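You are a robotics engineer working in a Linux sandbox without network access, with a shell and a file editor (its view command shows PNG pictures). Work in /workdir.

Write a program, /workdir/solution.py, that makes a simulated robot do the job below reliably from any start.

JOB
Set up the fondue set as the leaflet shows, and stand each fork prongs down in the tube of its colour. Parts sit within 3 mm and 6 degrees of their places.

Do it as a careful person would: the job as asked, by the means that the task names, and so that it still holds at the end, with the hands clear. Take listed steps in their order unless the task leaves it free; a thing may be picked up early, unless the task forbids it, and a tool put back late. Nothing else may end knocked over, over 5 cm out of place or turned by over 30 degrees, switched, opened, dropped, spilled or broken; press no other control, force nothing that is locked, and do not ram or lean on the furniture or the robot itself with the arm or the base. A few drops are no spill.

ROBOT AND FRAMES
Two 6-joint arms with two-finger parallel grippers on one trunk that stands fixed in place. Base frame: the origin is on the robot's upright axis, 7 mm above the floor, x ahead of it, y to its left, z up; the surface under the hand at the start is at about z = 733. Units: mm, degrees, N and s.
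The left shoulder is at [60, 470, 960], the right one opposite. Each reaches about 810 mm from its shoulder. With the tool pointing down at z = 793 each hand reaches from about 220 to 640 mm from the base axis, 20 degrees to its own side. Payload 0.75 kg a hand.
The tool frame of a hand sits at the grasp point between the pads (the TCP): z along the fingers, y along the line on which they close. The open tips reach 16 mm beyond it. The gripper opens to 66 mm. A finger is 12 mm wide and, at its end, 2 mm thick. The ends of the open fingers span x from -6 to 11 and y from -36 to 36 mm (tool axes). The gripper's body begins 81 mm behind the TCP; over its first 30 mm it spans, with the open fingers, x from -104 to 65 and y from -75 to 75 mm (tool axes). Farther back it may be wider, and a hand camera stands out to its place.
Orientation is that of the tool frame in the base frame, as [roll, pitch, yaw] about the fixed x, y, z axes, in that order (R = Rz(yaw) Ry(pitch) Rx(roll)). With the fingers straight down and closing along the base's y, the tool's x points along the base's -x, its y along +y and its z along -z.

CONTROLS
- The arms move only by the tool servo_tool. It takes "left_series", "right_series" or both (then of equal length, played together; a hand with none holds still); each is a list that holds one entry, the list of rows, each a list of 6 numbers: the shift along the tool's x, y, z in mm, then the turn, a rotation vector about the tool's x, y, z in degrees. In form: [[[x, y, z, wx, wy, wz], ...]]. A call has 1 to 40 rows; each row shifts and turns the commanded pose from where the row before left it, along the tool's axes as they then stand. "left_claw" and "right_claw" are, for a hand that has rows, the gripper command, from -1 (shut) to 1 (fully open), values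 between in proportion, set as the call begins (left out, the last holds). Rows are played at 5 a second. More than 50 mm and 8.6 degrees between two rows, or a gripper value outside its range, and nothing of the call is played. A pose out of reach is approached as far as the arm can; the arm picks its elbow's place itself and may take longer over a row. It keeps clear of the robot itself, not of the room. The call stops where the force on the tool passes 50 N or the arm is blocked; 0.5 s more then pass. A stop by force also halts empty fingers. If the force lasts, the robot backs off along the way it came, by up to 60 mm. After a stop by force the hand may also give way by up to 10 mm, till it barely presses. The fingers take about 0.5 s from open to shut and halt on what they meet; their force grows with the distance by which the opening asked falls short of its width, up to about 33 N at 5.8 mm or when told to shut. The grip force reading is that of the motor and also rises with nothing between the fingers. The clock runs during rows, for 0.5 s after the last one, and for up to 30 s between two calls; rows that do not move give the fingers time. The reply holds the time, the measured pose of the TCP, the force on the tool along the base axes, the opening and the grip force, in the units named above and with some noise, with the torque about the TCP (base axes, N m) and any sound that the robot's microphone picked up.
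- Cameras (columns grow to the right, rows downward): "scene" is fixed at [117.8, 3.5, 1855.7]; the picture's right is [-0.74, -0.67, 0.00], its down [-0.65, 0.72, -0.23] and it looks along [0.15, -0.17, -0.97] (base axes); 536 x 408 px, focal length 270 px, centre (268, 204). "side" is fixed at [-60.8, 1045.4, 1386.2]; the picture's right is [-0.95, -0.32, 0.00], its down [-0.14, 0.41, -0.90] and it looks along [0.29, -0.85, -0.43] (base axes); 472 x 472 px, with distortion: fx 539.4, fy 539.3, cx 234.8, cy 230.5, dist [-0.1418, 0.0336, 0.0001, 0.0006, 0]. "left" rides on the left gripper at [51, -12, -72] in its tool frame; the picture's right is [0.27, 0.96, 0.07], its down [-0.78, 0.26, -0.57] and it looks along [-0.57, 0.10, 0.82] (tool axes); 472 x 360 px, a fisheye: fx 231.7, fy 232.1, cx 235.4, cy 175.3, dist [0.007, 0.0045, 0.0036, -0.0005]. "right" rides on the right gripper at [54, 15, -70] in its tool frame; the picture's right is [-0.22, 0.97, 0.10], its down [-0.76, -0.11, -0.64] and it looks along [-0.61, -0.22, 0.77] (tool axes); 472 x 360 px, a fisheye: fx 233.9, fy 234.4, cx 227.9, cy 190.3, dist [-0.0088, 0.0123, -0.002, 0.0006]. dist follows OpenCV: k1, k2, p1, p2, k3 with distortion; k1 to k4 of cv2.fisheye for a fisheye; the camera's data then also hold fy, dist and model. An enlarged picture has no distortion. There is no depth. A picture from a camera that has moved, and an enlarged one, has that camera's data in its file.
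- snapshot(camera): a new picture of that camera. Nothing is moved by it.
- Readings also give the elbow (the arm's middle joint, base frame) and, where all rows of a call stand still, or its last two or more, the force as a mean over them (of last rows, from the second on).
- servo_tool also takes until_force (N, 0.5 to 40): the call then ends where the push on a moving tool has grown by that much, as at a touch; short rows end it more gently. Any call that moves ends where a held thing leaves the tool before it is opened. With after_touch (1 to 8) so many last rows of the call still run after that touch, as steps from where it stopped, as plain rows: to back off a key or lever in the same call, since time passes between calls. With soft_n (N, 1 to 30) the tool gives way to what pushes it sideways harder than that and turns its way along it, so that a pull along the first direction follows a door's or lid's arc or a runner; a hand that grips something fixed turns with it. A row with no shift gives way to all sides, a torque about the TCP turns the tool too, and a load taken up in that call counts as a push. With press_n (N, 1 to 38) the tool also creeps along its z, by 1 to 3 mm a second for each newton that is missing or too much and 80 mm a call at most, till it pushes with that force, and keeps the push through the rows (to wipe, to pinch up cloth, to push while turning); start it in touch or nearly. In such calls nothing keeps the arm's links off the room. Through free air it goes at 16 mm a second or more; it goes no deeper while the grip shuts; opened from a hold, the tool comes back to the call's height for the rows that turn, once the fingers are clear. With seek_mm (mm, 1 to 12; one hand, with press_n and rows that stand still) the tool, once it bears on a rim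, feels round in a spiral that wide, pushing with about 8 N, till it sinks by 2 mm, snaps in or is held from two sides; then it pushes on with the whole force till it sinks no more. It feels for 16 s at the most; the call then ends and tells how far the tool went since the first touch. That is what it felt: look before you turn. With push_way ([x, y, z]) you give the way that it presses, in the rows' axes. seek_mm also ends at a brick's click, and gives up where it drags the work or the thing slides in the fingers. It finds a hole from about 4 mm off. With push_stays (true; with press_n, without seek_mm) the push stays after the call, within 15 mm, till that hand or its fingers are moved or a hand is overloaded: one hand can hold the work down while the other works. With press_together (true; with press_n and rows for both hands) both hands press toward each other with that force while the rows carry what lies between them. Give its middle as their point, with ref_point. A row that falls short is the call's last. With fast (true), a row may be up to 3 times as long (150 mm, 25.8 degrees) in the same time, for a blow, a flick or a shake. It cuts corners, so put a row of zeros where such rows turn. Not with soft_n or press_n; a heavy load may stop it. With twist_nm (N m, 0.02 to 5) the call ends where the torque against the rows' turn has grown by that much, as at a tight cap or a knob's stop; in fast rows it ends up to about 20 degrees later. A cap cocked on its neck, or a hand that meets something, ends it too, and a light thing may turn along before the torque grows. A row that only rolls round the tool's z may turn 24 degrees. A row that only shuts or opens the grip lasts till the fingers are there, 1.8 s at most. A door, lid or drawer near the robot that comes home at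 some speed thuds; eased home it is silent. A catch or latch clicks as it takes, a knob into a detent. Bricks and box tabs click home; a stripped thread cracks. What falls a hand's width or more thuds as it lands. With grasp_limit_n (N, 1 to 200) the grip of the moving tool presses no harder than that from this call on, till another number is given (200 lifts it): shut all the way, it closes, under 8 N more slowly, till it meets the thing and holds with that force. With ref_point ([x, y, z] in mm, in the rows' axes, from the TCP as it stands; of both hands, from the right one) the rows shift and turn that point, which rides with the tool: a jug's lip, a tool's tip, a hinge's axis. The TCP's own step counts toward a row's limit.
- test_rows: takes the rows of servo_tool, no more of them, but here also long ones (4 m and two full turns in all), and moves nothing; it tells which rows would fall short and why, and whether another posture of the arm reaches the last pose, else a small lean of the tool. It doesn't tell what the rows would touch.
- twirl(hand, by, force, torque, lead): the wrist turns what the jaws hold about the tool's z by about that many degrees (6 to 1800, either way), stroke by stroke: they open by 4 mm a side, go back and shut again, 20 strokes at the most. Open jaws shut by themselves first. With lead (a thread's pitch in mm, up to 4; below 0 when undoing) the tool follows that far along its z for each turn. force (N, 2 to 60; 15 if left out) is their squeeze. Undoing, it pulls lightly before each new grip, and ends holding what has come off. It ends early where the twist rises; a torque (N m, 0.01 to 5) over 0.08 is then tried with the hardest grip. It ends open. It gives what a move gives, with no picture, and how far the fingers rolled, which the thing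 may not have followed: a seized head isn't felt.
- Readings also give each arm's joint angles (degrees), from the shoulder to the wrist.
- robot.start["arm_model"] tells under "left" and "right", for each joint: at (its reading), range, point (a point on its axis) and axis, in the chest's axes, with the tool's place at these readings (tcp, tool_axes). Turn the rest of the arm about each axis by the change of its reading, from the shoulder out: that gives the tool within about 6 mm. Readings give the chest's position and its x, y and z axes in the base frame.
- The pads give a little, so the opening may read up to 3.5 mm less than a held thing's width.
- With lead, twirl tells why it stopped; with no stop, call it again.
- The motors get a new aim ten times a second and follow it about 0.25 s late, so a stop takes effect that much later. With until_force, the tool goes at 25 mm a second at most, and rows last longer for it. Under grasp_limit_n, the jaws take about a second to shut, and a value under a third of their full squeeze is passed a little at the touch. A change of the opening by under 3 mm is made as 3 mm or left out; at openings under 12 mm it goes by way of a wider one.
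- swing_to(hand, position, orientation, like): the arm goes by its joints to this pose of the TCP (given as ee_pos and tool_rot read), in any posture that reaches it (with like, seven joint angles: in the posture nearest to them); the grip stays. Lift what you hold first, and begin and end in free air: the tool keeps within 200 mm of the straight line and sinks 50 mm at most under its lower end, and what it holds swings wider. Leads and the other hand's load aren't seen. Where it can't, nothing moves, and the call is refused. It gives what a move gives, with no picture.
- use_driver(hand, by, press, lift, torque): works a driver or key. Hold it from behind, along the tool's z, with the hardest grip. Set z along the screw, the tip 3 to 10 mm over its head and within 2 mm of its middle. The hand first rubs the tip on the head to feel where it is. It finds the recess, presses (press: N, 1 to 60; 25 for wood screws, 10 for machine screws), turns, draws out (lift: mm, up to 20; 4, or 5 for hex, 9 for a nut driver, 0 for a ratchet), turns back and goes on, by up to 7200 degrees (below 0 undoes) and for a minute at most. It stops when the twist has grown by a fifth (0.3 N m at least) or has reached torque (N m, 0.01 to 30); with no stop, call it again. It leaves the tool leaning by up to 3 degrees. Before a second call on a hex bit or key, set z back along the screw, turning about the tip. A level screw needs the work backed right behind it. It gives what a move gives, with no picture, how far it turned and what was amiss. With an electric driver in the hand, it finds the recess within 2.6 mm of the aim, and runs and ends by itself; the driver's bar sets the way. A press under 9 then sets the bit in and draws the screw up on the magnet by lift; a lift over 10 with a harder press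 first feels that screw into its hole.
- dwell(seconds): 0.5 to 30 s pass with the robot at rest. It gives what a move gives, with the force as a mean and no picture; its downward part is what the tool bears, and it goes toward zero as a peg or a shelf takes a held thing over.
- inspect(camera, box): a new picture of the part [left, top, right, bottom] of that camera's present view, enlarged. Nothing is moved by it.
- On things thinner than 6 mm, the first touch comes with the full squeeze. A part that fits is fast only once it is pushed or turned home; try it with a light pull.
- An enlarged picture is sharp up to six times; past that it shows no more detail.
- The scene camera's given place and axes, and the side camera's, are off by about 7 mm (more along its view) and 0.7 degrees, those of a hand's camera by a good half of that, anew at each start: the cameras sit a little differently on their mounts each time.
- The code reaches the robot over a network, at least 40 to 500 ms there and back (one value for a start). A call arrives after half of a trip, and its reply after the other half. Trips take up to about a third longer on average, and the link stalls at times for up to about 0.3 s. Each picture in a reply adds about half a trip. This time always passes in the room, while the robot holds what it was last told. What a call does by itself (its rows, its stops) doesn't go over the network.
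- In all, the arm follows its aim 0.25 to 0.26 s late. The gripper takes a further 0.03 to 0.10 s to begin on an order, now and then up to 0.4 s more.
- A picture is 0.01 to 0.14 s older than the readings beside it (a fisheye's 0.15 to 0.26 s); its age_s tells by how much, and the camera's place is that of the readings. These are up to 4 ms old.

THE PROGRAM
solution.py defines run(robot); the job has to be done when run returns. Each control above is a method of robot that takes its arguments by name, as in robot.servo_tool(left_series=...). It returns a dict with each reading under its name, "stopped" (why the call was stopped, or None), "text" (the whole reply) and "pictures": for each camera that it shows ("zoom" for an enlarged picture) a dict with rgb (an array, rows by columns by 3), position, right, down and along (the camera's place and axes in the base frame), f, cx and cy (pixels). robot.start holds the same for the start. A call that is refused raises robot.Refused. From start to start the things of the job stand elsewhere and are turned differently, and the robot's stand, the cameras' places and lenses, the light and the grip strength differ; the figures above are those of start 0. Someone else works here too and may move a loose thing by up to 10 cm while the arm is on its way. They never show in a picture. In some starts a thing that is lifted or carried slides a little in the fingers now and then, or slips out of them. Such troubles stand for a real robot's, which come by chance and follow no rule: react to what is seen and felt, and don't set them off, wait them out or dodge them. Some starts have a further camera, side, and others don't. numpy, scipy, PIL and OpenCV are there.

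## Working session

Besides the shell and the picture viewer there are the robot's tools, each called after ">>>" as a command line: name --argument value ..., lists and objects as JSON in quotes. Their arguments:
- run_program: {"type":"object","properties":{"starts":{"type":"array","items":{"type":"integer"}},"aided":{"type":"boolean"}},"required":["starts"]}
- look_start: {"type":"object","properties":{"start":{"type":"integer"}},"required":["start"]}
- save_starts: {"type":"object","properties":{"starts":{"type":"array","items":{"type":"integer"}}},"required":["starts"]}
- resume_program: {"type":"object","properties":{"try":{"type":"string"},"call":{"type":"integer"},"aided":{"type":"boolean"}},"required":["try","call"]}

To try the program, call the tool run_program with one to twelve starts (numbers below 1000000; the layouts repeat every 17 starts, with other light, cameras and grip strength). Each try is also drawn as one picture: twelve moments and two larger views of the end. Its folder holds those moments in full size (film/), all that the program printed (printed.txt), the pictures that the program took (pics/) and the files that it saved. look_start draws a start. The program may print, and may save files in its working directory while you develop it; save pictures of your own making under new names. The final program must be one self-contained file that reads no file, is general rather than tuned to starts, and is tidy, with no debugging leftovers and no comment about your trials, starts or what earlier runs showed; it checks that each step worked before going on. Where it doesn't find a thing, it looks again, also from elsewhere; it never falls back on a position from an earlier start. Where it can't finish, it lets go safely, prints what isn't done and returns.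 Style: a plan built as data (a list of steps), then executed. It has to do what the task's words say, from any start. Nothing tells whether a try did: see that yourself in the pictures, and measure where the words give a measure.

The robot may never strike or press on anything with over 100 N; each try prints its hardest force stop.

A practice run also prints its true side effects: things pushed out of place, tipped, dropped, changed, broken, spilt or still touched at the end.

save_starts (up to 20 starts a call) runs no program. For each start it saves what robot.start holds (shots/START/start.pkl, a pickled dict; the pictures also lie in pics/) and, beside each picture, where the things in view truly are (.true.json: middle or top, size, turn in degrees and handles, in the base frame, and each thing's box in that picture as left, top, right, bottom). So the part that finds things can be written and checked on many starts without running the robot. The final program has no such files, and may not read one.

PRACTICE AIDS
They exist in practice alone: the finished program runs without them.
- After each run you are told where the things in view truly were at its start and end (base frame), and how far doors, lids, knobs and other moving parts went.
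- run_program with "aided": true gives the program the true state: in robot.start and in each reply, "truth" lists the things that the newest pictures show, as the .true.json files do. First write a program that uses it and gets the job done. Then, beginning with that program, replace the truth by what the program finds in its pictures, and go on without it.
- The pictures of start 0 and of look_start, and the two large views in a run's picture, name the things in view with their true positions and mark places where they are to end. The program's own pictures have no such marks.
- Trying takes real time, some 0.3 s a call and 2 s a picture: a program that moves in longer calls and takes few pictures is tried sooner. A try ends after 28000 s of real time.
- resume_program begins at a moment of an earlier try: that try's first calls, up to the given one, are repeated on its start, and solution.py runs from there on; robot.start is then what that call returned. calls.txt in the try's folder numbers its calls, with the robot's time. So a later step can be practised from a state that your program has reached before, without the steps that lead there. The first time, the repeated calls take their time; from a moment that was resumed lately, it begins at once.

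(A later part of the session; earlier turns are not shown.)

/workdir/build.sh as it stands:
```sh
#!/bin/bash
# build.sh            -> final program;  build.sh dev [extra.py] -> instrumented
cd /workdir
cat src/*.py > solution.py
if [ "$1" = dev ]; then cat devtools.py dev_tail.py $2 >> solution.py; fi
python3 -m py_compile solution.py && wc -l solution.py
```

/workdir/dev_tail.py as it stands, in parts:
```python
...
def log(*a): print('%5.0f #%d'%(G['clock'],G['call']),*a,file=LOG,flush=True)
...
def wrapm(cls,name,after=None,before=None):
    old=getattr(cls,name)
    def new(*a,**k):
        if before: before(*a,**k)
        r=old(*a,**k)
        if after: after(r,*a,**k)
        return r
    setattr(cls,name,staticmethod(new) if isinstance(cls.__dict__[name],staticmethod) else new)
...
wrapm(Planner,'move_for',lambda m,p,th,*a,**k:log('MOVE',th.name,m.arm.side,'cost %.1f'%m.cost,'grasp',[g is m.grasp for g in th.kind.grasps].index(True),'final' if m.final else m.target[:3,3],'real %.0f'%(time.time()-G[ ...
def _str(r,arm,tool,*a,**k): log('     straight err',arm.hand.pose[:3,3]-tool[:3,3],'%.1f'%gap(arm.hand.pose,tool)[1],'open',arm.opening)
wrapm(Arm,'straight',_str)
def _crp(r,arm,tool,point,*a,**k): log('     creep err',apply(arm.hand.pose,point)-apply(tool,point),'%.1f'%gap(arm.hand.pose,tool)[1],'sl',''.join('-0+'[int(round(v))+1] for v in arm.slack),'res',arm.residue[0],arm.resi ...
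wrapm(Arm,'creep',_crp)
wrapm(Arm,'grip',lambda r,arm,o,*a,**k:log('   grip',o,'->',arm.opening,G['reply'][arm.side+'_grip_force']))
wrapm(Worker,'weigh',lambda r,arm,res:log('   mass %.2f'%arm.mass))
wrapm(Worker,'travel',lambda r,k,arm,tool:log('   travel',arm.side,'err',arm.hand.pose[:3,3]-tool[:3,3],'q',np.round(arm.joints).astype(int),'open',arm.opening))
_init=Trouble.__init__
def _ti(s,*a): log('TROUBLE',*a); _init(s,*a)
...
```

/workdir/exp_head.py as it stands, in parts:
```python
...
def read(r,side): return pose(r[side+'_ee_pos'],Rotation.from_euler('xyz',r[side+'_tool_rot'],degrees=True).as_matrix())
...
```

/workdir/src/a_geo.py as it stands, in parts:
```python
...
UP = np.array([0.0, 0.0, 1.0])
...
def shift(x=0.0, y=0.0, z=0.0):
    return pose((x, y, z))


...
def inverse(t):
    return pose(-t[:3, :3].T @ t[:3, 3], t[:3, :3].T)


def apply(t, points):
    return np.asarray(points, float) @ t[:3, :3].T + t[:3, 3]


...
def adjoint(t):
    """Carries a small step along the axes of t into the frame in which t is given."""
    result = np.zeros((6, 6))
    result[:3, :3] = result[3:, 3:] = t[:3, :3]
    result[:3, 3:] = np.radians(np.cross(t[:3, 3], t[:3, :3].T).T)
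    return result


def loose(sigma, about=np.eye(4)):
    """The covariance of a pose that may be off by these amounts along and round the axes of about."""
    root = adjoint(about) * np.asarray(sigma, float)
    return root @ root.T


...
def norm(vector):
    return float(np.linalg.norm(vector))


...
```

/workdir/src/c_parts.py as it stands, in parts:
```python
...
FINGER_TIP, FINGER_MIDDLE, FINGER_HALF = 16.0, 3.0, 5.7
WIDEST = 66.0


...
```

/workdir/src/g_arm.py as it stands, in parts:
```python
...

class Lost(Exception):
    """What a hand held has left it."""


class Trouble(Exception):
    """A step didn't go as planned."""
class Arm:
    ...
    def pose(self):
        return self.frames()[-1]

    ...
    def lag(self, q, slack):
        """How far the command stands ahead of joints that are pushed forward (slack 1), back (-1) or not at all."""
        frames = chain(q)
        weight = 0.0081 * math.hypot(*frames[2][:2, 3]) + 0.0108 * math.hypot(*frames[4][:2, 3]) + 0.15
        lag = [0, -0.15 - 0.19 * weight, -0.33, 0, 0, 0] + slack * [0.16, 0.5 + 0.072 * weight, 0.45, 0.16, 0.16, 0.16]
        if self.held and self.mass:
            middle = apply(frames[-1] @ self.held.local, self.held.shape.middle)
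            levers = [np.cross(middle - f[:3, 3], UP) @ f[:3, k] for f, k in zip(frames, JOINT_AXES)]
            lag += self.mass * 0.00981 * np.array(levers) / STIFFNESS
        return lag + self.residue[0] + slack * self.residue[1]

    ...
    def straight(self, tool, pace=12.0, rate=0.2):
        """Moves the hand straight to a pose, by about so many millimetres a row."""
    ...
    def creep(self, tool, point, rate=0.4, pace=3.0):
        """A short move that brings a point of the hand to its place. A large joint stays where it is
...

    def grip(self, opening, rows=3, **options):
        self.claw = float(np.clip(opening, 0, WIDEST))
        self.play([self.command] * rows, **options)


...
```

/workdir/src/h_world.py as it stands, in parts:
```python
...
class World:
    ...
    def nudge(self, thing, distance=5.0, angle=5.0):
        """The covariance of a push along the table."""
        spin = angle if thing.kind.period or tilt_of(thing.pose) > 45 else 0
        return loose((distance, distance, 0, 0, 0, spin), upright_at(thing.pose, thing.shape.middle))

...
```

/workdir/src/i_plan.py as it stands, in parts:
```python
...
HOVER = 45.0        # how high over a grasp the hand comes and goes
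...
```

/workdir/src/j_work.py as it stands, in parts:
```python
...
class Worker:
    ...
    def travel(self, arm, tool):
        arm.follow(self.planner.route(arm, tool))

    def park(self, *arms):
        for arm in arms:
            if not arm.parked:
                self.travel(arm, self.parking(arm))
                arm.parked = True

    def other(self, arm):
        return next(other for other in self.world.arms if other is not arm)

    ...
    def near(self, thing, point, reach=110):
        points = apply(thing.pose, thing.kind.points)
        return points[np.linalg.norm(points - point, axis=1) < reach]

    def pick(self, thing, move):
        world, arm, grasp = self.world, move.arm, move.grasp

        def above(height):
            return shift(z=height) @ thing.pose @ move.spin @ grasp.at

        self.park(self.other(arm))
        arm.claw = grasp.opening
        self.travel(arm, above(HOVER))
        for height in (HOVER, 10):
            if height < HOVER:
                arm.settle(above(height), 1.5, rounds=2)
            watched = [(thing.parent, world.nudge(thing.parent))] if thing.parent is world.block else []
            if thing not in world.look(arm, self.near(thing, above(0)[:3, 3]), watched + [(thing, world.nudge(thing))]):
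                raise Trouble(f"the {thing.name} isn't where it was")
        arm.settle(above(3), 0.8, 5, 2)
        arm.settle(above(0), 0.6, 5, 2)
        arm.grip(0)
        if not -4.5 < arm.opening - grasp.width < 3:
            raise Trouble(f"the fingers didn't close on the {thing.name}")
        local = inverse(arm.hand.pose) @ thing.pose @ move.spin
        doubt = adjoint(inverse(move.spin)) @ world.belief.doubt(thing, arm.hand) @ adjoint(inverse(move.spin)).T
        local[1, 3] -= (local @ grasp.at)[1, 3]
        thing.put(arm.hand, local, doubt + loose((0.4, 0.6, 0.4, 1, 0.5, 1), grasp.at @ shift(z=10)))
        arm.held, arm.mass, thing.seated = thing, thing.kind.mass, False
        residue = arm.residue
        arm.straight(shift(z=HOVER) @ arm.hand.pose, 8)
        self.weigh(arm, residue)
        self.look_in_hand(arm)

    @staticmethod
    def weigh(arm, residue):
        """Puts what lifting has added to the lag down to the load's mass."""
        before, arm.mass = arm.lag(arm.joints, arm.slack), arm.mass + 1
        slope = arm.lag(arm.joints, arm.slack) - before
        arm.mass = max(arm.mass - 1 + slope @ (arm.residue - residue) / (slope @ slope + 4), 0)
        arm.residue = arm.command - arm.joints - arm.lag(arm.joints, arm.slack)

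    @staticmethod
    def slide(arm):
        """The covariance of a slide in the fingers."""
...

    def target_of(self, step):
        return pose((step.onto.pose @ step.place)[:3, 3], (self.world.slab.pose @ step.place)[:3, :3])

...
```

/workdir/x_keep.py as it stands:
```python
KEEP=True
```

```bash
cd /workdir && tail -n 23 runs/015_start4/log.txt;  tail -n 23 runs/015_start2/log.txt; sed -n 30,70p runs/015_start4/log.txt | cut -c1-150
```

```text
  269 #150 
 [[ 1.   0.1  2.2  2.4  3.   0.2  0.4  1.1  1.8]
 [ 0.4 -1.1  0.7 -1.3  1.   0.2 -0.1  0.9  1.5]
 [ 1.1 -0.2  1.2 -1.1  1.   0.3  0.   0.5 -0.4]
 [ 1.1 -0.2  0.5 -0.2  1.   0.5  0.7  1.6 -0.5]
 [ 1.9 -1.8  0.4 -0.1  4.   0.3 -1.2  1.9  1.9]
 [ 1.9 -1.   0.7 -0.1  3.   0.3  0.9  0.4 -0.9]
 [ 0.9 -0.5  0.4 -1.3  1.   0.6 -0.2  0.1 -0.2]
 [ 1.8  0.3  1.3 -0.3  1.   0.6 -0.2  0.7  0.1]
 [ 0.9 -0.5  1.8  3.   8.   0.7  0.1  2.6  1.7]
 [ 1.6 -1.2  1.  -1.3  1.   0.3 -1.6  0.4 -0.5]
 [ 0.9 -0.1  0.9 -1.4  2.   0.5  0.   2.   0.7]
 [ 1.7 -1.6  0.9 -0.4  1.   0.3 -0.9  0.3 -0.7]
 [ 0.2  0.1  1.3  0.2  2.   0.4  0.4  1.4  0. ]
 [ 1.1 -1.   0.3  1.   1.   0.5 -0.7  1.6  1.6]
 [ 1.1 -0.6  0.7  0.8  1.   0.2  0.2  0.5 -0.1]
 [ 0.6  0.1  1.2  1.5  3.   0.  -0.4  0.6  0.3]
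 [ 1.2 -0.5  0.9 -1.4  1.   0.5 -0.6  0.4 -0.2]
 [ 0.9  0.2  1.2  2.8  6.   0.6 -0.6  0.4 -1.4]
 [ 0.5 -1.3  0.7 -0.7  3.   0.5 -0.9  1.7  0.1]
 [ 0.6 -1.3  1.  -1.1  2.   0.3  0.4  0.5  0.7]] 
rms [1.2 0.9 1.1 1.4 2.9 0.4 0.7 1.2 1. ]
  269 #150 END real 120
  259 #138 
 [[ 1.  -0.   0.2  1.   2.   0.2 -0.   1.3 -2. ]
 [ 0.8 -0.4  0.8  1.1  2.   0.7  0.7  1.4 -0.1]
 [ 1.3 -0.5  1.   0.1  2.   0.6 -0.1  0.5 -0.4]
 [ 0.8  0.1  0.   0.2  1.   0.1 -1.2  1.   1.8]
 [ 0.7 -1.3  0.7 -0.5  1.   0.7  0.   0.2 -0.5]
 [ 1.2  0.9  1.1 -0.8  1.   0.7 -0.5  1.6  0.6]
 [ 1.4  0.7  1.1  0.1  1.   0.7 -0.3  0.7  1. ]
 [ 0.5 -0.6  0.5  0.6  1.   0.4  0.5  0.7  0.9]
 [ 0.3 -0.4  0.4 -1.8  1.   0.4  0.6  1.4  0.2]
 [ 0.5  0.5  0.3 -0.7  2.   0.6  0.2  0.9 -0.1]
 [ 0.4  0.9  0.3  0.1  1.   0.2  0.5  0.7  0.6]
 [ 0.9  1.2  2.5 -1.7  1.   0.4  0.7  1.8 -1.1]
 [ 1.3 -0.7  2.1 -1.5  1.   0.7  0.1  1.2  0.3]
 [ 1.2 -1.2  0.9 -1.2  2.   0.5 -1.7  1.7  1.1]
 [ 0.2 -0.3  0.5  0.4  1.   0.7 -0.4  1.1  2. ]
 [ 0.7 -0.1  1.2 -0.8  2.   0.7 -0.2  0.4  0.3]
 [ 0.4 -0.2  0.5 -0.5  7.   0.5 -0.8  1.1 -1.6]
 [ 0.8  0.8  2.7 -2.2  2.   0.2  0.   0.6 -0.5]
 [ 0.5  0.2  0.5 -0.5  2.   0.5 -0.2  1.3  0.4]
 [ 0.9 -0.6  0.3 -1.5  1.   0.1  0.4  0.3 -0.2]] 
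rms [0.9 0.7 1.2 1.1 2.1 0.5 0.6 1.1 1. ]
  259 #138 END real 114
   64 #32      creep err [1.4 0.4 1.5] 1.0 sl 0+00-- res [ 0.1 -0.  -0.   0.1  0.  -0. ] [ 0. -0.  0.] open 66.0
   65 #33      creep err [-1.9  0.1 -1.4] 2.0 sl 000+++ res [ 0.1 -0.  -0.  -0.  -0.1 -0.1] [ 0. -0.  0.] open 66.0
   66 #34      creep err [-0.2  1.3  0.2] 0.9 sl 00+--+ res [ 0.1 -0.   0.  -0.2 -0.2  0.1] [ 0.  -0.   0.1] open 66.0
   67 #35      creep err [ 0.   0.3 -0. ] 1.0 sl 000-++ res [ 0.1 -0.   0.  -0.4 -0.2  0.3] [ 0.  -0.   0.1] open 66.0
   68 #36      creep err [ 1.9 -0.2  1.9] 0.6 sl 0+0--+ res [ 0.1  0.   0.  -0.2 -0.1  0.2] [0.  0.  0.1] open 66.0
   70 #37      straight err [1.4 0.5 0.1] 0.4 open 66.0
   73 #38 target [17. 10. 99. -3. 66. 86.]
   76 #39      creep err [-1.  -1.6 -1. ] 0.4 sl 0+++-- res [ 0.1  0.1 -0.2 -0.2  0.1  0.3] [ 0.   0.1 -0. ] open 66.0
   78 #40      creep err [ 0.2 -0.6 -0.1] 0.7 sl 0+0+-+ res [ 0.1  0.1 -0.2 -0.2  0.1  0.2] [ 0.   0.1 -0. ] open 66.0
   79 #41      creep err [-0.1 -0.1  1.5] 0.8 sl 0+0+-- res [ 0.1  0.1 -0.2 -0.2  0.1  0.3] [ 0.   0.1 -0. ] open 66.0
   79 #42      creep err [ 0.6 -0.8  1.4] 0.7 sl 0+00-- res [ 0.1  0.2 -0.2 -0.2  0.1  0.3] [ 0.   0.1 -0. ] open 66.0
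   80 #43      creep err [ 0.2 -0.3  0.9] 0.9 sl 0+0+0+ res [ 0.1  0.2 -0.2 -0.2  0.1  0.3] [ 0.   0.2 -0. ] open 66.0
   81 #44      creep err [-0.4  0.  -0.9] 1.4 sl 0+0+-+ res [ 0.1  0.2 -0.2 -0.2  0.1  0.2] [ 0.   0.1 -0. ] open 66.0
   83 #45      straight err [ 0.8 -1.3 -0.4] 0.3 open 66.0
   88 #46 target [  2. -20. 137.  15.  39. -17.]
   91 #47      creep err [-0.7 -0.5 -0.5] 0.5 sl 0+++-- res [ 0.1  0.2 -0.2 -0.3  0.   0.5] [ 0.   0.1 -0. ] open 66.0
   92 #48      creep err [ 0.2 -0.3 -1.3] 0.6 sl 0+++-- res [ 0.1  0.1 -0.1 -0.2 -0.1  0.5] [0. 0. 0.] open 66.0
   93 #49      creep err [ 0.6 -0.3 -0.2] 0.4 sl 00++-- res [ 0.1  0.1 -0.1 -0.3 -0.   0.5] [0. 0. 0.] open 66.0
   95 #50      creep err [-0.1 -0.1 -0.2] 0.5 sl 0+0+0- res [ 0.1  0.1 -0.1 -0.3  0.   0.5] [0. 0. 0.] open 66.0
   97 #51      straight err [ 0.  -0.9  0.5] 0.2 open 66.0
  101 #52 target [ 21. -19. 133.   2.  50. -58.]
  104 #53      creep err [ 0.  -1.8  0.3] 0.2 sl 0+++-- res [ 0.1  0.1 -0.1 -0.2 -0.1  0.6] [0.1 0.  0. ] open 66.0
  105 #54      creep err [ 1.2 -0.7 -0.3] 0.3 sl 0+++-- res [ 0.1  0.  -0.1 -0.2 -0.   0.6] [0.1 0.  0.1] open 66.0
  106 #55      creep err [-0.5 -0.4 -0.2] 0.7 sl 00++-- res [ 0.1  0.  -0.1 -0.2 -0.   0.6] [0.1 0.  0. ] open 66.0
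  108 #56      creep err [0.7 0.1 0.1] 0.8 sl 0+0+-- res [ 0.1  0.  -0.1 -0.3 -0.   0.6] [ 0.1 -0.   0. ] open 66.0
  110 #57      straight err [ 0.5 -0.8 -0.4] 0.5 open 66.0
  114 #58 target [12. 21. 83.  2. 67. 28.]
  117 #59      creep err [ 0.7 -0.7 -0.5] 0.4 sl 0+++-- res [ 0.2  0.1 -0.2 -0.2  0.1  0.5] [ 0.1 -0.   0.1] open 66.0
  118 #60      creep err [ 1.8 -0.4  3. ] 0.7 sl 00++-- res [ 0.2  0.1 -0.  -0.2  0.   0.5] [ 0.1 -0.   0.2] open 66.0
  120 #61      creep err [ 0.7 -0.8  2.4] 0.8 sl 00++-- res [ 0.2  0.1  0.1 -0.1 -0.1  0.4] [ 0.1 -0.   0.3] open 66.0
  121 #62      creep err [-0.7 -0.3  0.2] 0.7 sl 00++-- res [ 0.2  0.1  0.1 -0.1 -0.1  0.4] [ 0.1 -0.   0.3] open 66.0
  122 #63      creep err [1.8 0.7 0.6] 1.4 sl 000+-- res [ 0.2  0.1  0.1 -0.1 -0.   0.4] [ 0.1 -0.   0.3] open 66.0
  123 #64      creep err [ 1.3 -0.8  0.5] 1.2 sl 000-++ res [ 0.2  0.1  0.1 -0.1  0.1  0.3] [ 0.1 -0.   0.3] open 66.0
  123 #65      creep err [-2.4 -0.5 -0.1] 0.3 sl 000++- res [ 0.2  0.1  0.1 -0.  -0.1  0.3] [ 0.1 -0.   0.3] open 66.0
  124 #66      creep err [-1.7  0.5  0.2] 0.5 sl 0000-- res [ 0.2  0.1  0.1 -0.1 -0.2  0.3] [ 0.1 -0.   0.3] open 66.0
  125 #67      creep err [1.  0.1 0.5] 1.1 sl 000--+ res [ 0.2  0.1  0.1 -0.  -0.1  0.3] [ 0.1 -0.   0.3] open 66.0
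  126 #68      creep err [-0.6  0.3  0.1] 0.7 sl 000+++ res [ 0.2  0.1  0.1 -0.1 -0.1  0.3] [ 0.1 -0.   0.3] open 66.0
  127 #69      creep err [ 2.6 -0.   1.7] 1.3 sl 0+0--+ res [ 0.2  0.1  0.1 -0.   0.   0.3] [0.1 0.  0.3] open 66.0
  129 #70      straight err [ 2.   1.  -0.7] 0.1 open 66.0
  131 #71 target [  6.   9. 101.   3.  66.   6.]
  134 #72      creep err [-1.6 -0.2 -1.2] 0.7 sl 0++0-0 res [ 0.2 -0.   0.2  0.  -0.1  0.3] [0.1 0.  0.2] open 66.0
```

```bash
cd /workdir && python3 - <<'EOF'
s=open('src/g_arm.py').read()
s=s.replace("[0.16, 0.5 + 0.072 * weight, 0.45, 0.16, 0.16, 0.16]","[0.16, 0.5 + 0.072 * weight, 0.45, 0.1, 0.08, 0.12]")
s=s.replace('''class Lost(Exception):
    """What a hand held has left it."""


''','')
s=s.replace('''    def grip(self, opening, rows=3, **options):''','''    def offset(self, tool, point):
        """How far a point of the hand is from where it would be at this pose."""
        return apply(self.hand.pose, point) - apply(tool, point)

    def hover(self, tool, point, height, tolerance):
        """Comes to rest at a height over a pose, within the tolerance sideways."""
        for _ in range(8):
            off = self.offset(tool, point)
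            way = off[2] - height
            if norm(off[:2]) < tolerance and abs(way) < 1.5:
                break
            self.creep(shift(z=height + (way if abs(way) < 1.2 else 0.15 * way * (way > 10))) @ tool, point)

    def sink(self, tool, point, stride=8.0):
        """Goes down to a pose, or until it bears lightly on something; returns the height that is left."""
        height, stalls = self.offset(tool, point)[2], 0
        while height > 0.9 and stalls < 3:
            aim = max(height - stride, 0) - 2 * stalls
            self.creep(shift(z=aim) @ tool, point, 0)
            before, height = height, self.offset(tool, point)[2]
            stalls = stalls + 1 if before - height < 0.3 * (before - aim) else 0
        return height

    def grip(self, opening, rows=3, **options):''')
open('src/g_arm.py','w').write(s)

s=open('src/j_work.py').read()
a=s.index('    def pick(self, thing, move):'); b=s.index('    def target_of(self, step):')
s=s[:a]+'''    def pick(self, thing, move):
        world, arm, grasp = self.world, move.arm, move.grasp

        def tool():
            return thing.pose @ move.spin @ grasp.at

        self.park(self.other(arm))
        arm.claw = grasp.opening
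        self.travel(arm, shift(z=HOVER) @ tool())
        for height in (HOVER, 13):
            if height < HOVER:
                arm.hover(tool(), TIPS, height, 1.5)
            watched = [(thing.parent, world.nudge(thing.parent))] if thing.parent is world.block else []
            if thing not in world.look(arm, self.near(thing, tool()[:3, 3]), watched + [(thing, world.nudge(thing))]):
                raise Trouble(f"the {thing.name} isn't where it was")
        arm.hover(tool(), TIPS, 4, 1.2)
        if arm.sink(tool(), TIPS) > 2.5:
            raise Trouble(f"the fingers don't get down to the {thing.name}")
        arm.grip(0)
        if not -4.5 < arm.opening - grasp.width < 3:
            raise Trouble(f"the fingers didn't close on the {thing.name}")
        local = inverse(arm.hand.pose) @ thing.pose @ move.spin
        doubt = adjoint(inverse(move.spin)) @ world.belief.doubt(thing, arm.hand) @ adjoint(inverse(move.spin)).T
        local[1, 3] -= (local @ grasp.at)[1, 3]
        thing.put(arm.hand, local, doubt + loose((0.4, 0.6, 0.4, 1, 0.5, 1), grasp.at @ shift(z=10)))
        arm.held, arm.mass, thing.seated = thing, thing.kind.mass, False
        arm.straight(shift(z=HOVER) @ arm.hand.pose, 8, 0)
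        self.weigh(arm)
        self.look_in_hand(arm)

    @staticmethod
    def weigh(arm):
        """Puts the lag that lifting has added down to the load's mass."""
        before, arm.mass = arm.lag(arm.joints, arm.slack), arm.mass + 1
        slope = arm.lag(arm.joints, arm.slack) - before
        arm.mass = max(arm.mass - 1 + slope @ (arm.command - arm.joints - before) / (slope @ slope + 8), 0)

    @staticmethod
    def slide(arm):
        """The covariance of a slide in the fingers."""
        return loose((3, 0.4, 3, 3, 5, 1.5), inverse(arm.held.local) @ shift(z=10))

    def look_in_hand(self, arm):
        thing = arm.held
        if thing not in self.world.look(arm, self.near(thing, arm.hand.pose[:3, 3]), [(thing, self.slide(arm))]):
            raise Trouble(f"the {thing.name} doesn't sit in the hand as it should")

    def put(self, arm, target, depth, onto=()):
        """Brings the held thing down to a place, given by a function as the belief improves, and lets go."""
        world, thing = self.world, arm.held

        def aim():
            return target() @ inverse(thing.local), thing.local[:3, 3]

        def look(height):
            points = self.near(thing, arm.hand.pose[:3, 3], 190)
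            world.look(arm, np.vstack([points, points - (height + 10) * UP]) if onto else points,
                       [(other, world.nudge(other, 2, 1)) for other in onto] + [(thing, self.slide(arm))])

        self.travel(arm, shift(z=depth + 25) @ aim()[0])
        look(depth + 25)
        for attempt in range(4):
            if onto:
                arm.hover(*aim(), depth + 6, 1.5)
                look(depth + 6)
            arm.hover(*aim(), depth + 2.5, 0.7 if onto else 2)
            if arm.sink(*aim()) < 2.5:
                break
        else:
            raise Trouble(f"the {thing.name} doesn't go into its place")
        arm.mass = 0.0
        arm.creep(shift(z=-2) @ aim()[0], aim()[1], 0)
        self.let_go(arm, onto[-1] if onto else world.table)

    def let_go(self, arm, onto):
        thing = arm.held
        place = thing.pose
        arm.held, arm.mass = None, 0.0
        arm.grip(min(arm.opening + 14, WIDEST))
        spin = 2 if thing.kind.period else 0
        thing.put(onto, inverse(onto.pose) @ place, loose((1, 1, 1, 1, 1, spin)))
        top = apply(place, thing.kind.points)[:, 2].max()
        arm.straight(shift(z=max(HOVER, top + 20 - apply(arm.hand.pose, TIPS)[2])) @ arm.hand.pose, 10)

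'''+s[b:]
open('src/j_work.py','w').write(s)
s=open('src/c_parts.py').read()
s=s.replace("WIDEST = 66.0\n","TIPS = np.array([FINGER_MIDDLE, 0, FINGER_TIP])\nWIDEST = 66.0\n")
open('src/c_parts.py','w').write(s)
s=open('dev_tail.py').read()
s=s.replace("lambda r,arm,res:log('   mass","lambda r,arm:log('   mass")
s=s.replace("""'res',arm.residue[0],arm.residue[1,:3],'open',arm.opening)""","""'open',arm.opening)""")
s=s.replace("_init=Trouble","wrapm(Arm,'sink',lambda r,arm,tool,point,*a:log('   sink',arm.offset(tool,point)))\nwrapm(Arm,'hover',lambda r,arm,tool,point,h,*a:log('   hover',h,arm.offset(tool,point)))\n_init=Trouble")
open('dev_tail.py','w').write(s)
EOF
./build.sh dev x_keep.py
```

```text
1804 solution.py
```

>>> run_program --starts '[4]' --aided true

```text
start 4: the program ran to its end; ended at 571 s after 373 calls; force stops 0; side effects: fondue pot is still touched; picture: runs/016_start4/film.png
truly, at the start (base frame, mm): slate slab middle [515.0, -206.0, 775.0], turned -113.0 degrees; burner cup middle [333.0, -193.0, 742.0], turned 149.0 degrees; fuel paste tin middle [317.0, -329.0, 745.0], turned 64.0 degrees; burner cover middle [349.0, -19.0, 739.0], turned -15.0 degrees; stove leg middle [300.0, -448.0, 781.0], turned -49.0 degrees; stove leg middle [292.0, -489.0, 781.0], turned -78.0 degrees; stove leg middle [285.0, -531.0, 781.0], turned -134.0 degrees; iron ring middle [561.0, 109.0, 746.0], turned 67.0 degrees; small caquelon middle [488.0, -586.0, 765.0], turned 29.0 degrees; long fork middle [483.0, 188.0, 737.0], turned -111.0 degrees; long fork middle [442.0, 163.0, 737.0], turned -110.0 degrees; long fork middle [382.0, 157.0, 737.0], turned -104.0 degrees; long fork middle [331.0, 144.0, 737.0], turned -100.0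 degrees; leg block middle [292.0, -489.0, 744.0], turned -100.0 degrees; wooden rest middle [562.0, 105.0, 737.0], turned -124.0 degrees; leaflet middle [805.0, -291.0, 864.0], turned -102.0 degrees
truly, at the end (base frame, mm): slate slab middle [515.0, -206.0, 775.0], turned -113.0 degrees; burner cup middle [512.0, -146.0, 759.0], turned -130.0 degrees; fuel paste tin middle [533.0, -163.0, 766.0], turned -19.0 degrees; burner cover middle [507.0, -159.0, 778.0], turned -98.0 degrees; stove leg middle [480.0, -204.0, 793.0], turned -76.0 degrees; stove leg middle [524.0, -99.0, 793.0], turned 154.0 degrees; stove leg middle [593.0, -190.0, 793.0], turned 86.0 degrees; iron ring middle [532.0, -165.0, 831.0], turned 8.0 degrees; small caquelon middle [548.0, -122.0, 868.0], turned -109.0 degrees; long fork middle [483.0, 188.0, 737.0], turned -111.0 degrees; long fork middle [442.0, 163.0, 737.0], turned -110.0 degrees; long fork middle [382.0, 157.0, 737.0], turned -104.0 degrees; long fork middle [331.0, 144.0, 737.0], turned -100.0 degrees; wooden rest middle [562.0, 105.0, 737.0], turned -124.0 degrees; leaflet middle [805.0, -291.0, 864.0], turned -102.0 degrees; leg block middle [292.0, -489.0, 744.0], turned -101.0 degrees
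  ~~~~~~~~~~~~~~~~~~~~~~~~~~~~~~~~~~~~~~~~~~~~~~~~~~~^^^^^^^^^^^^
  File "solution.py", line 1724, in run
    worker.install(step)
    ~~~~~~~~~~~~~~^^^^^^
  File "solution.py", line 1692, in install
    self.put(move.arm, lambda: self.target_of(step) @ spin, step.depth, list(dict.fromkeys([world.slab, step.onto])))
    ~~~~~~~~^^^^^^^^^^^^^^^^^^^^^^^^^^^^^^^^^^^^^^^^^^^^^^^^^^^^^^^^^^^^^^^^^^^^^^^^^^^^^^^^^^^^^^^^^^^^^^^^^^^^^^^^^
  File "solution.py", line 1663, in put
    raise Trouble(f"the {thing.name} doesn't go into its place")
<run_path>.Trouble: the caquelon doesn't go into its place
```

```bash
cd /workdir && grep -v -E 'creep|straight| find |travel' runs/016_start4/log.txt | sed -n '18,400p' | grep -v 'pic .* slab' | cut -c1-140 | head -170
```

```text
   64 #29    pic 8 burner cup score 0.82 len 291 d [ 1.7 -1.2 -0.   0.1  0.  -0. ] 
   64 #29    burner cup tilt 0.1 true [  59.1 -172.6   10.5] yaw -98 tilt 0 belief-true [-2.1 -0.4  0.2]
   69 #31    hover 13 [-0.7 -1.1 11.8]
   69 #32    pic 9 burner cup score 0.76 len 274 d [-0.7 -0.2 -0.2  0.  -0.   0. ] 
   69 #32    burner cup tilt 0.1 true [  59.1 -172.6   10.5] yaw -98 tilt 0 belief-true [-2.3 -0.1  0.1]
   72 #34    hover 4 [-0.9 -0.6  3.3]
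   74 #36    sink [-0.5  0.5  0.1]
   75 #37    grip 0 -> 11.3 31.8
   77 #38    mass 0.06
   77 #39    pic 10 burner cup score 0.72 len 237 d [-0.3  0.9  0.1  0.   0.5  0.3] 
   77 #39    burner cup tilt 0.4 true [  58.2 -173.    56.5] yaw -98 tilt 0 belief-true [-1.3 -0.3 -0.1]
   83 #41    pic 11 burner cup score 0.63 len 229 d [ 0.   0.  -0.   0.  -0.  -0.1] 
   83 #41    burner cup tilt 0.5 true [-51.8 -26.3  61.5] yaw -15 tilt 0 belief-true [-0.1  0.1 -0.6]
   88 #45    hover 14 [-0.1  0.6 14.4]
   88 #46    pic 12 burner cup score 0.69 len 229 d [ 0.1  0.  -0.   0.1 -0.3 -0.2] 
   88 #46    burner cup tilt 0.1 true [-52.7 -26.7  40.5] yaw -15 tilt 1 belief-true [0.4 0.7 0.4]
   90 #47    hover 10.5 [ 0.2 -0.6  9.1]
   94 #51    sink [1.6 1.4 1.9]
   97 #53    grip 25.3 -> 25.2 0.0
   99 #55    pic 13 burner cup score 0.72 len 288 d [ 1.2 -0.1 -0.3 -0.3  0.4 -0.9] 
   99 #55    burner cup tilt 0.3 true [-53.1 -25.8  27.5] yaw -16 tilt 0 belief-true [-0.1  0.2 -0.3]
   99 #55 MOVE fuel tin right cost 2.4 grasp 3 final real 106
  103 #57    pic 14 fuel tin score 0.65 len 301 d [-0.7  0.2 -1.4 -0.2 -0.2  0. ] 
  103 #57    fuel tin tilt 0.2 true [ 190.6 -134.2   13.5] yaw 177 tilt 0 belief-true [-2.  -0.5 -0. ]
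  107 #59    hover 13 [-0.5 -0.4 13.7]
  107 #60    pic 15 fuel tin score 0.65 len 283 d [ 0.5  0.2  0.7 -0.1 -0.   0. ] 
  107 #60    fuel tin tilt 0.2 true [ 190.6 -134.2   13.5] yaw 177 tilt 0 belief-true [-2.1 -0.5  0.3]
  109 #61    hover 4 [-0.3 -1.1  3.4]
  110 #62    sink [-0.3  0.7 -0.7]
  112 #63    grip 0 -> 56.9 31.9
  114 #64    mass 0.00
  114 #65    pic 16 fuel tin score 0.59 len 264 d [ 0.1 -0.3  0.4 -0.3 -0.1  0. ] 
  114 #65    fuel tin tilt 0.5 true [ 187.6 -132.2   61.5] yaw 177 tilt 1 belief-true [-1.6 -0.9  0.6]
  120 #67    pic 17 burner cup score 0.67 len 304 d [ 0.1 -0.1  0.1  0.1 -0.5 -0.1] 
  120 #67    pic 17 fuel tin score 0.74 len 313 d [ 0.  -0.  -0.   0.  -0.1  0. ] 
  120 #67    fuel tin tilt 0.3 true [-44.   -1.3  77.5] yaw 94 tilt 1 belief-true [ 0.2 -0.1 -0.9]
  124 #69    hover 26 [-0.   0.1 26. ]
  124 #70    pic 18 burner cup score 0.64 len 257 d [ 0.1 -0.2  0.1 -0.  -0.1  0. ] 
  124 #70    pic 18 fuel tin score 0.74 len 297 d [-0.   0.   0.   0.1  0.  -0. ] 
  124 #70    fuel tin tilt 0.6 true [-45.7   0.2  59.5] yaw 94 tilt 1 belief-true [-0.6  0.4 -0.9]
  127 #73    hover 22.5 [-0.4 -0.2 23.3]
  134 #78    sink [1.2 0.6 2.1]
  136 #80    grip 66.0 -> 66.0 0.1
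  139 #82    pic 19 fuel tin score 0.77 len 262 d [-0.   0.6 -0.6 -0.1  1.1 -0. ] 
  139 #82    fuel tin tilt 1.2 true [-46.6  -0.2  34.5] yaw 94 tilt 0 belief-true [-0.3  0.8 -0.9]
  139 #82 MOVE burner cover right cost 0.0 grasp 13 final real 153
  142 #84    pic 20 burner cover score 0.81 len 418 d [-0.9 -0.4  0.3  0.1  0.1  0.1] 
  142 #84    burner cover tilt 0.0 true [-107.3 -225.9    7.5] yaw 98 tilt 0 belief-true [-1.8  0.5 -1. ]
  146 #86    hover 13 [-0.2  1.2 13.2]
  146 #87    pic 21 burner cover score 0.79 len 412 d [ 0.4  0.5  0.4  0.2  0.  -0. ] 
  146 #87    burner cover tilt 0.1 true [-107.3 -225.9    7.5] yaw 98 tilt 0 belief-true [-1.9  0.5 -0.9]
  148 #88    hover 4 [-0.6 -0.5  2.8]
  149 #89    sink [-0.2 -0.4 -1. ]
  151 #90    grip 0 -> 10.8 32.2
  153 #91    mass 0.02
  153 #92    pic 22 burner cover score 0.73 len 223 d [ 0.2 -0.2 -0.   0.   0.   0. ] 
  153 #92    burner cover tilt 0.7 true [-110.8 -225.2   55.5] yaw 98 tilt 1 belief-true [-1.8  0.4 -1.1]
  158 #94    pic 23 burner cup score 0.80 len 79 d [-1.   0.1 -0.   0.  -0.  -1.1] 
  158 #94    pic 23 burner cover score 0.72 len 231 d [ 0.  0. -0.  0. -0. -0.] 
  158 #94    burner cover tilt 0.5 true [-38.  -28.1  77.5] yaw 15 tilt 0 belief-true [-1.2  0.7  0.3]
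  161 #95    hover 14 [-1.2 -0.6 14.8]
  161 #96    pic 24 burner cup score 0.83 len 67 d [ 0.1 -0.1  0.  -0.  -0.  -0.3] 
  161 #96    pic 24 burner cover score 0.77 len 232 d [ 0.  0.  0. -0. -0. -0.] 
  161 #96    burner cover tilt 0.9 true [-37.1 -27.7  60.5] yaw 15 tilt 1 belief-true [-1.   0.9 -0.4]
  166 #100    hover 10.5 [-0.4  0.1 10.2]
  169 #103    sink [-0.1  0.5  0.4]
  171 #105    grip 24.8 -> 25.0 0.1
  173 #107    pic 25 burner cover score 0.81 len 382 d [ 0.1  0.2 -0.2 -0.2  0.2 -0.1] 
  173 #107    burner cover tilt 0.4 true [-40.1 -25.7  46.5] yaw 15 tilt 0 belief-true [-0.3  0.4 -0.7]
  173 #107 MOVE stove leg right cost 0.5 grasp 5 final real 191
  178 #109    pic 26 leg block score 0.75 len 125 d [-2.5  0.4  0.4 -0.   0.4 -0.2] 
  178 #109    pic 26 stove leg score 0.74 len 66 d [-0.2  0.1 -0.1  0.1 -0.6  0. ] 
  178 #109    stove leg tilt 1.0 true [389.  -84.7  49.5] yaw -21 tilt 0 belief-true [-1.8 -2.2 -0.1]
  183 #111    hover 13 [-0.3 -0.1 12.5]
  183 #112    pic 27 leg block score 0.70 len 58 d [-0.6  0.3 -0.2  0.   0.  -0. ] 
  183 #112    pic 27 stove leg score 0.80 len 71 d [-0.  -0.1 -0.1  0.1  0.1 -0. ] 
  183 #112    stove leg tilt 1.0 true [389.  -84.7  49.5] yaw -21 tilt 0 belief-true [-1.7 -2.2 -0.3]
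  187 #115    hover 4 [ 1.  -0.1  4.3]
  188 #116    sink [-0.3  1.1 -1. ]
  189 #117    grip 0 -> 11.0 32.3
  192 #118    mass 0.04
  192 #119    pic 28 stove leg score 0.75 len 62 d [  0.1  -1.6 -11.4  -2.1  -0.2   0.5] 
  192 #119    stove leg tilt 2.5 true [389.8 -86.6  82.5] yaw -23 tilt 2 belief-true [-1.6 -1.1  1.3]
  204 #122    pic 29 stove leg score 0.61 len 61 d [-0.   0.  -0.1  0.1  0.1 -0. ] 
  204 #122    stove leg tilt 0.5 true [-45.9  62.  107.5] yaw -159 tilt 1 belief-true [-0.5  1.4  0.3]
  210 #125    hover 31 [-0.8  1.3 32.1]
  210 #126    pic 30 stove leg score 0.66 len 63 d [-0.   0.  -0.1  0.1  0.  -0. ] 
  210 #126    stove leg tilt 0.9 true [-45.3  63.3  91.5] yaw -160 tilt 1 belief-true [ 0.1  0.2 -0. ]
  213 #129    hover 27.5 [-0.5  0.4 27.3]
  222 #136    sink [ 1.9 -0.5  1.4]
  224 #138    grip 24.8 -> 24.7 0.1
  227 #140    pic 31 stove leg score 0.68 len 56 d [-0.   1.3  0.  -0.7 -1.1 -0. ] 
  227 #140    stove leg tilt 0.3 true [-45.2  65.5  61.5] yaw -161 tilt 0 belief-true [ 0.7  1.  -0.5]
  227 #140 MOVE stove leg right cost 0.3 grasp 5 final real 257
  235 #142    pic 32 leg block score 0.85 len 96 d [ 0.   1.1 -0.1  0.  -0.  -0.6] 
  235 #142    pic 32 stove leg score 0.71 len 68 d [-1.  -0.1  0.   0.4 -0.3  0. ] 
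  235 #142    stove leg tilt 0.8 true [347.6 -94.7  49.5] yaw 35 tilt 0 belief-true [-0.4 -2.1 -0.2]
  240 #145    hover 13 [ 0.   0.1 13.1]
  240 #146    pic 33 leg block score 0.83 len 54 d [-0.  -0.6  0.1 -0.   0.   0.1] 
  240 #146    pic 33 stove leg score 0.81 len 72 d [ 0.  -0.   0.1  0.1 -0.  -0. ] 
  240 #146    stove leg tilt 0.8 true [347.6 -94.7  49.5] yaw 35 tilt 0 belief-true [-0.5 -1.8 -0.1]
  246 #150    hover 4 [-0.5 -0.8  2.9]
  247 #151    sink [ 1.7 -0.8  0.3]
  249 #152    grip 0 -> 10.8 31.8
  251 #153    mass 0.04
  251 #154    pic 34 stove leg score 0.78 len 75 d [-0.7 -0.2  0.2 -0.4 -0.4  0. ] 
  251 #154    stove leg tilt 0.9 true [348.  -95.6  94.5] yaw 35 tilt 1 belief-true [-0.7 -1.7  0.5]
  263 #157    pic 35 stove leg score 0.69 len 75 d [-0.   0.   0.1  0.   0.  -0. ] 
  263 #157    stove leg tilt 0.4 true [-99.8 -33.7 109.5] yaw -97 tilt 1 belief-true [-1.8  2.1  1.6]
  268 #160    hover 31 [ 0.3 -0.  31.4]
  268 #161    pic 36 stove leg score 0.70 len 75 d [-0.  0.  0.  0.  0.  0.] 
  268 #161    stove leg tilt 0.9 true [-99.4 -34.6  90.5] yaw -96 tilt 1 belief-true [-0.5  0.9 -0.2]
  276 #169    hover 27.5 [-0.4 -0.6 26.2]
  286 #176    sink [2.4 1.5 1.4]
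  288 #178    grip 24.8 -> 24.7 0.1
  291 #180    pic 37 stove leg score 0.62 len 65 d [ 1.4  0.3  0.3  1.2 -0.2  0. ] 
  291 #180    stove leg tilt 0.3 true [-102.   -33.5   61.5] yaw -94 tilt 0 belief-true [-0.3  1.1 -0.3]
  291 #180 MOVE stove leg right cost 0.2 grasp 5 final real 328
  300 #182    pic 38 leg block score 0.79 len 189 d [ 0.1  1.1 -0.1  0.1  0.  -0.2] 
  300 #182    pic 38 stove leg score 0.75 len 65 d [0.5 0.2 0.1 0.  0.3 0. ] 
  300 #182    stove leg tilt 0.9 true [ 307.2 -104.3   49.5] yaw 64 tilt 0 belief-true [-1.2 -2.  -0.3]
  305 #184    hover 13 [ 0.6  0.2 11.9]
  305 #185    pic 39 leg block score 0.77 len 99 d [ 0.3 -2.   0.2 -0.  -0.   0.5] 
  305 #185    pic 39 stove leg score 0.79 len 71 d [-0.1  0.2  0.1 -0.2 -0.2  0.1] 
  305 #185    stove leg tilt 0.9 true [ 307.2 -104.3   49.5] yaw 64 tilt 0 belief-true [-1.6 -0.7 -0.1]
  307 #186    hover 4 [0.8 0.3 4.6]
  308 #187    sink [0.2 0.2 0.8]
  309 #188    grip 0 -> 10.8 31.8
  312 #189    mass 0.12
  312 #190    pic 40 stove leg score 0.75 len 76 d [-1.2  0.4  0.1  0.3  0.7 -0. ] 
  312 #190    stove leg tilt 1.4 true [ 306.6 -105.6   93.5] yaw 64 tilt 0 belief-true [-2.  -1.3  0.1]
  316 #192    pic 41 stove leg score 0.66 len 79 d [-0.7  0.6 -0.   0.9  1.  -0.4] 
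  316 #192    stove leg tilt 1.5 true [ 12.6 -34.8 113.5] yaw 37 tilt 1 belief-true [-1.9  1.5 -0.3]
  320 #194    hover 31 [ 0.4  0.7 31.5]
  320 #195    pic 42 stove leg score 0.73 len 74 d [ 1.2 -1.2  0.5 -1.6 -1.7  0.8] 
  320 #195    stove leg tilt 2.2 true [ 13.5 -34.4  91.5] yaw 37 tilt 2 belief-true [-0.5  1.3 -0. ]
  322 #196    hover 27.5 [ 0.2  0.1 28.8]
  332 #203    sink [0.9 1.  1.7]
  334 #205    grip 24.8 -> 24.7 0.1
  337 #207    pic 43 stove leg score 0.65 len 64 d [ 0.9 -0.9 -0.6 -0.5  0.8 -0. ] 
  337 #207    stove leg tilt 0.9 true [ 12.8 -32.6  61.5] yaw 37 tilt 0 belief-true [-0.9 -0.  -0.9]
  337 #207 MOVE iron ring left cost 7.2 grasp 175 [363.3 -37.5 729.8] real 387
  351 #210    pic 44 iron ring score 0.73 len 569 d [-3.3 -0.4 -0.1  0.3  0.2  0.2] 
  351 #210    iron ring tilt 0.2 true [-307.9  -80.7   14.5] yaw -180 tilt 0 belief-true [-2.7  5.5  0.4]
  357 #213    hover 13 [ 0.7 -0.6 13.7]
  357 #215    pic 45 iron ring score 0.71 len 517 d [ 1.3 -0.9  0.5 -0.1 -0.1  0.3] 
  357 #215    pic 46 iron ring score 0.76 len 344 d [ 0.   0.3 -0.1 -0.  -0.   0.1] 
  357 #215    iron ring tilt 0.3 true [-307.9  -80.7   14.5] yaw -180 tilt 0 belief-true [-2.9  5.2  0.1]
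  359 #216    hover 4 [0.  0.6 4.7]
  360 #217    sink [-1.  -0.2 -0. ]
  362 #218    grip 0 -> 25.9 31.8
  364 #219    mass 0.12
  364 #221    pic 47 iron ring score 0.78 len 565 d [-0.6  1.2 -1.   0.9  0.5 -0.8] 
  364 #221    pic 48 iron ring score 0.78 len 330 d [-0.   0.1  0.1  0.   0.1 -0.1] 
  364 #221    iron ring tilt 2.8 true [-304.1  -69.3   77.5] yaw 179 tilt 3 belief-true [-1.6  4.9  0.3]
  368 #224    pic 49 iron ring score 0.75 len 591 d [-0. -0. -0.  0.  0. -0.] 
  368 #224    pic 50 iron ring score 0.74 len 228 d [ 0.  0.  0.  0.  0. -0.] 
  368 #224    iron ring tilt 0.4 true [ -93.9 -198.5   30.5] yaw -168 tilt 1 belief-true [-3.8  2.2 -0.7]
  372 #226    hover 2.5 [ 0.5 -1.2  4. ]
  374 #228    sink [ 0.4 -0.5  0. ]
  376 #230    grip 39.9 -> 39.4 0.0
  378 #232    pic 51 iron ring score 0.78 len 548 d [-0.6  0.4 -0.6  0.7 -0.4 -0.2] 
  378 #232    iron ring tilt 0.4 true [ -95.2 -197.9    2.5] yaw -167 tilt 0 belief-true [-3.7  2.5 -0.7]
  378 #232 MOVE iron ring left cost 8.8 grasp 19 [ 338.3 -137.5  728.9] real 436
  386 #234    pic 52 iron ring score 0.85 len 293 d [-1.  -0.9  0.7  0.   0.6 -0. ] 
  386 #234    iron ring tilt 0.3 true [ -95.2 -197.9    2.5] yaw -167 tilt 0 belief-true [-3.4  2.8 -0.4]
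  390 #236    hover 13 [-0.5  0.9 13.9]
  390 #237    pic 53 iron ring score 0.83 len 447 d [ 0.1 -0.1 -0.2 -0.1  0.  -0. ] 
  390 #237    iron ring tilt 0.3 true [ -95.2 -197.9    2.5] yaw -167 tilt 0 belief-true [-3.4  2.9 -0.5]
  392 #238    hover 4 [-0.7  0.3  3.4]
```

View /workdir/runs/016_start4/film.png

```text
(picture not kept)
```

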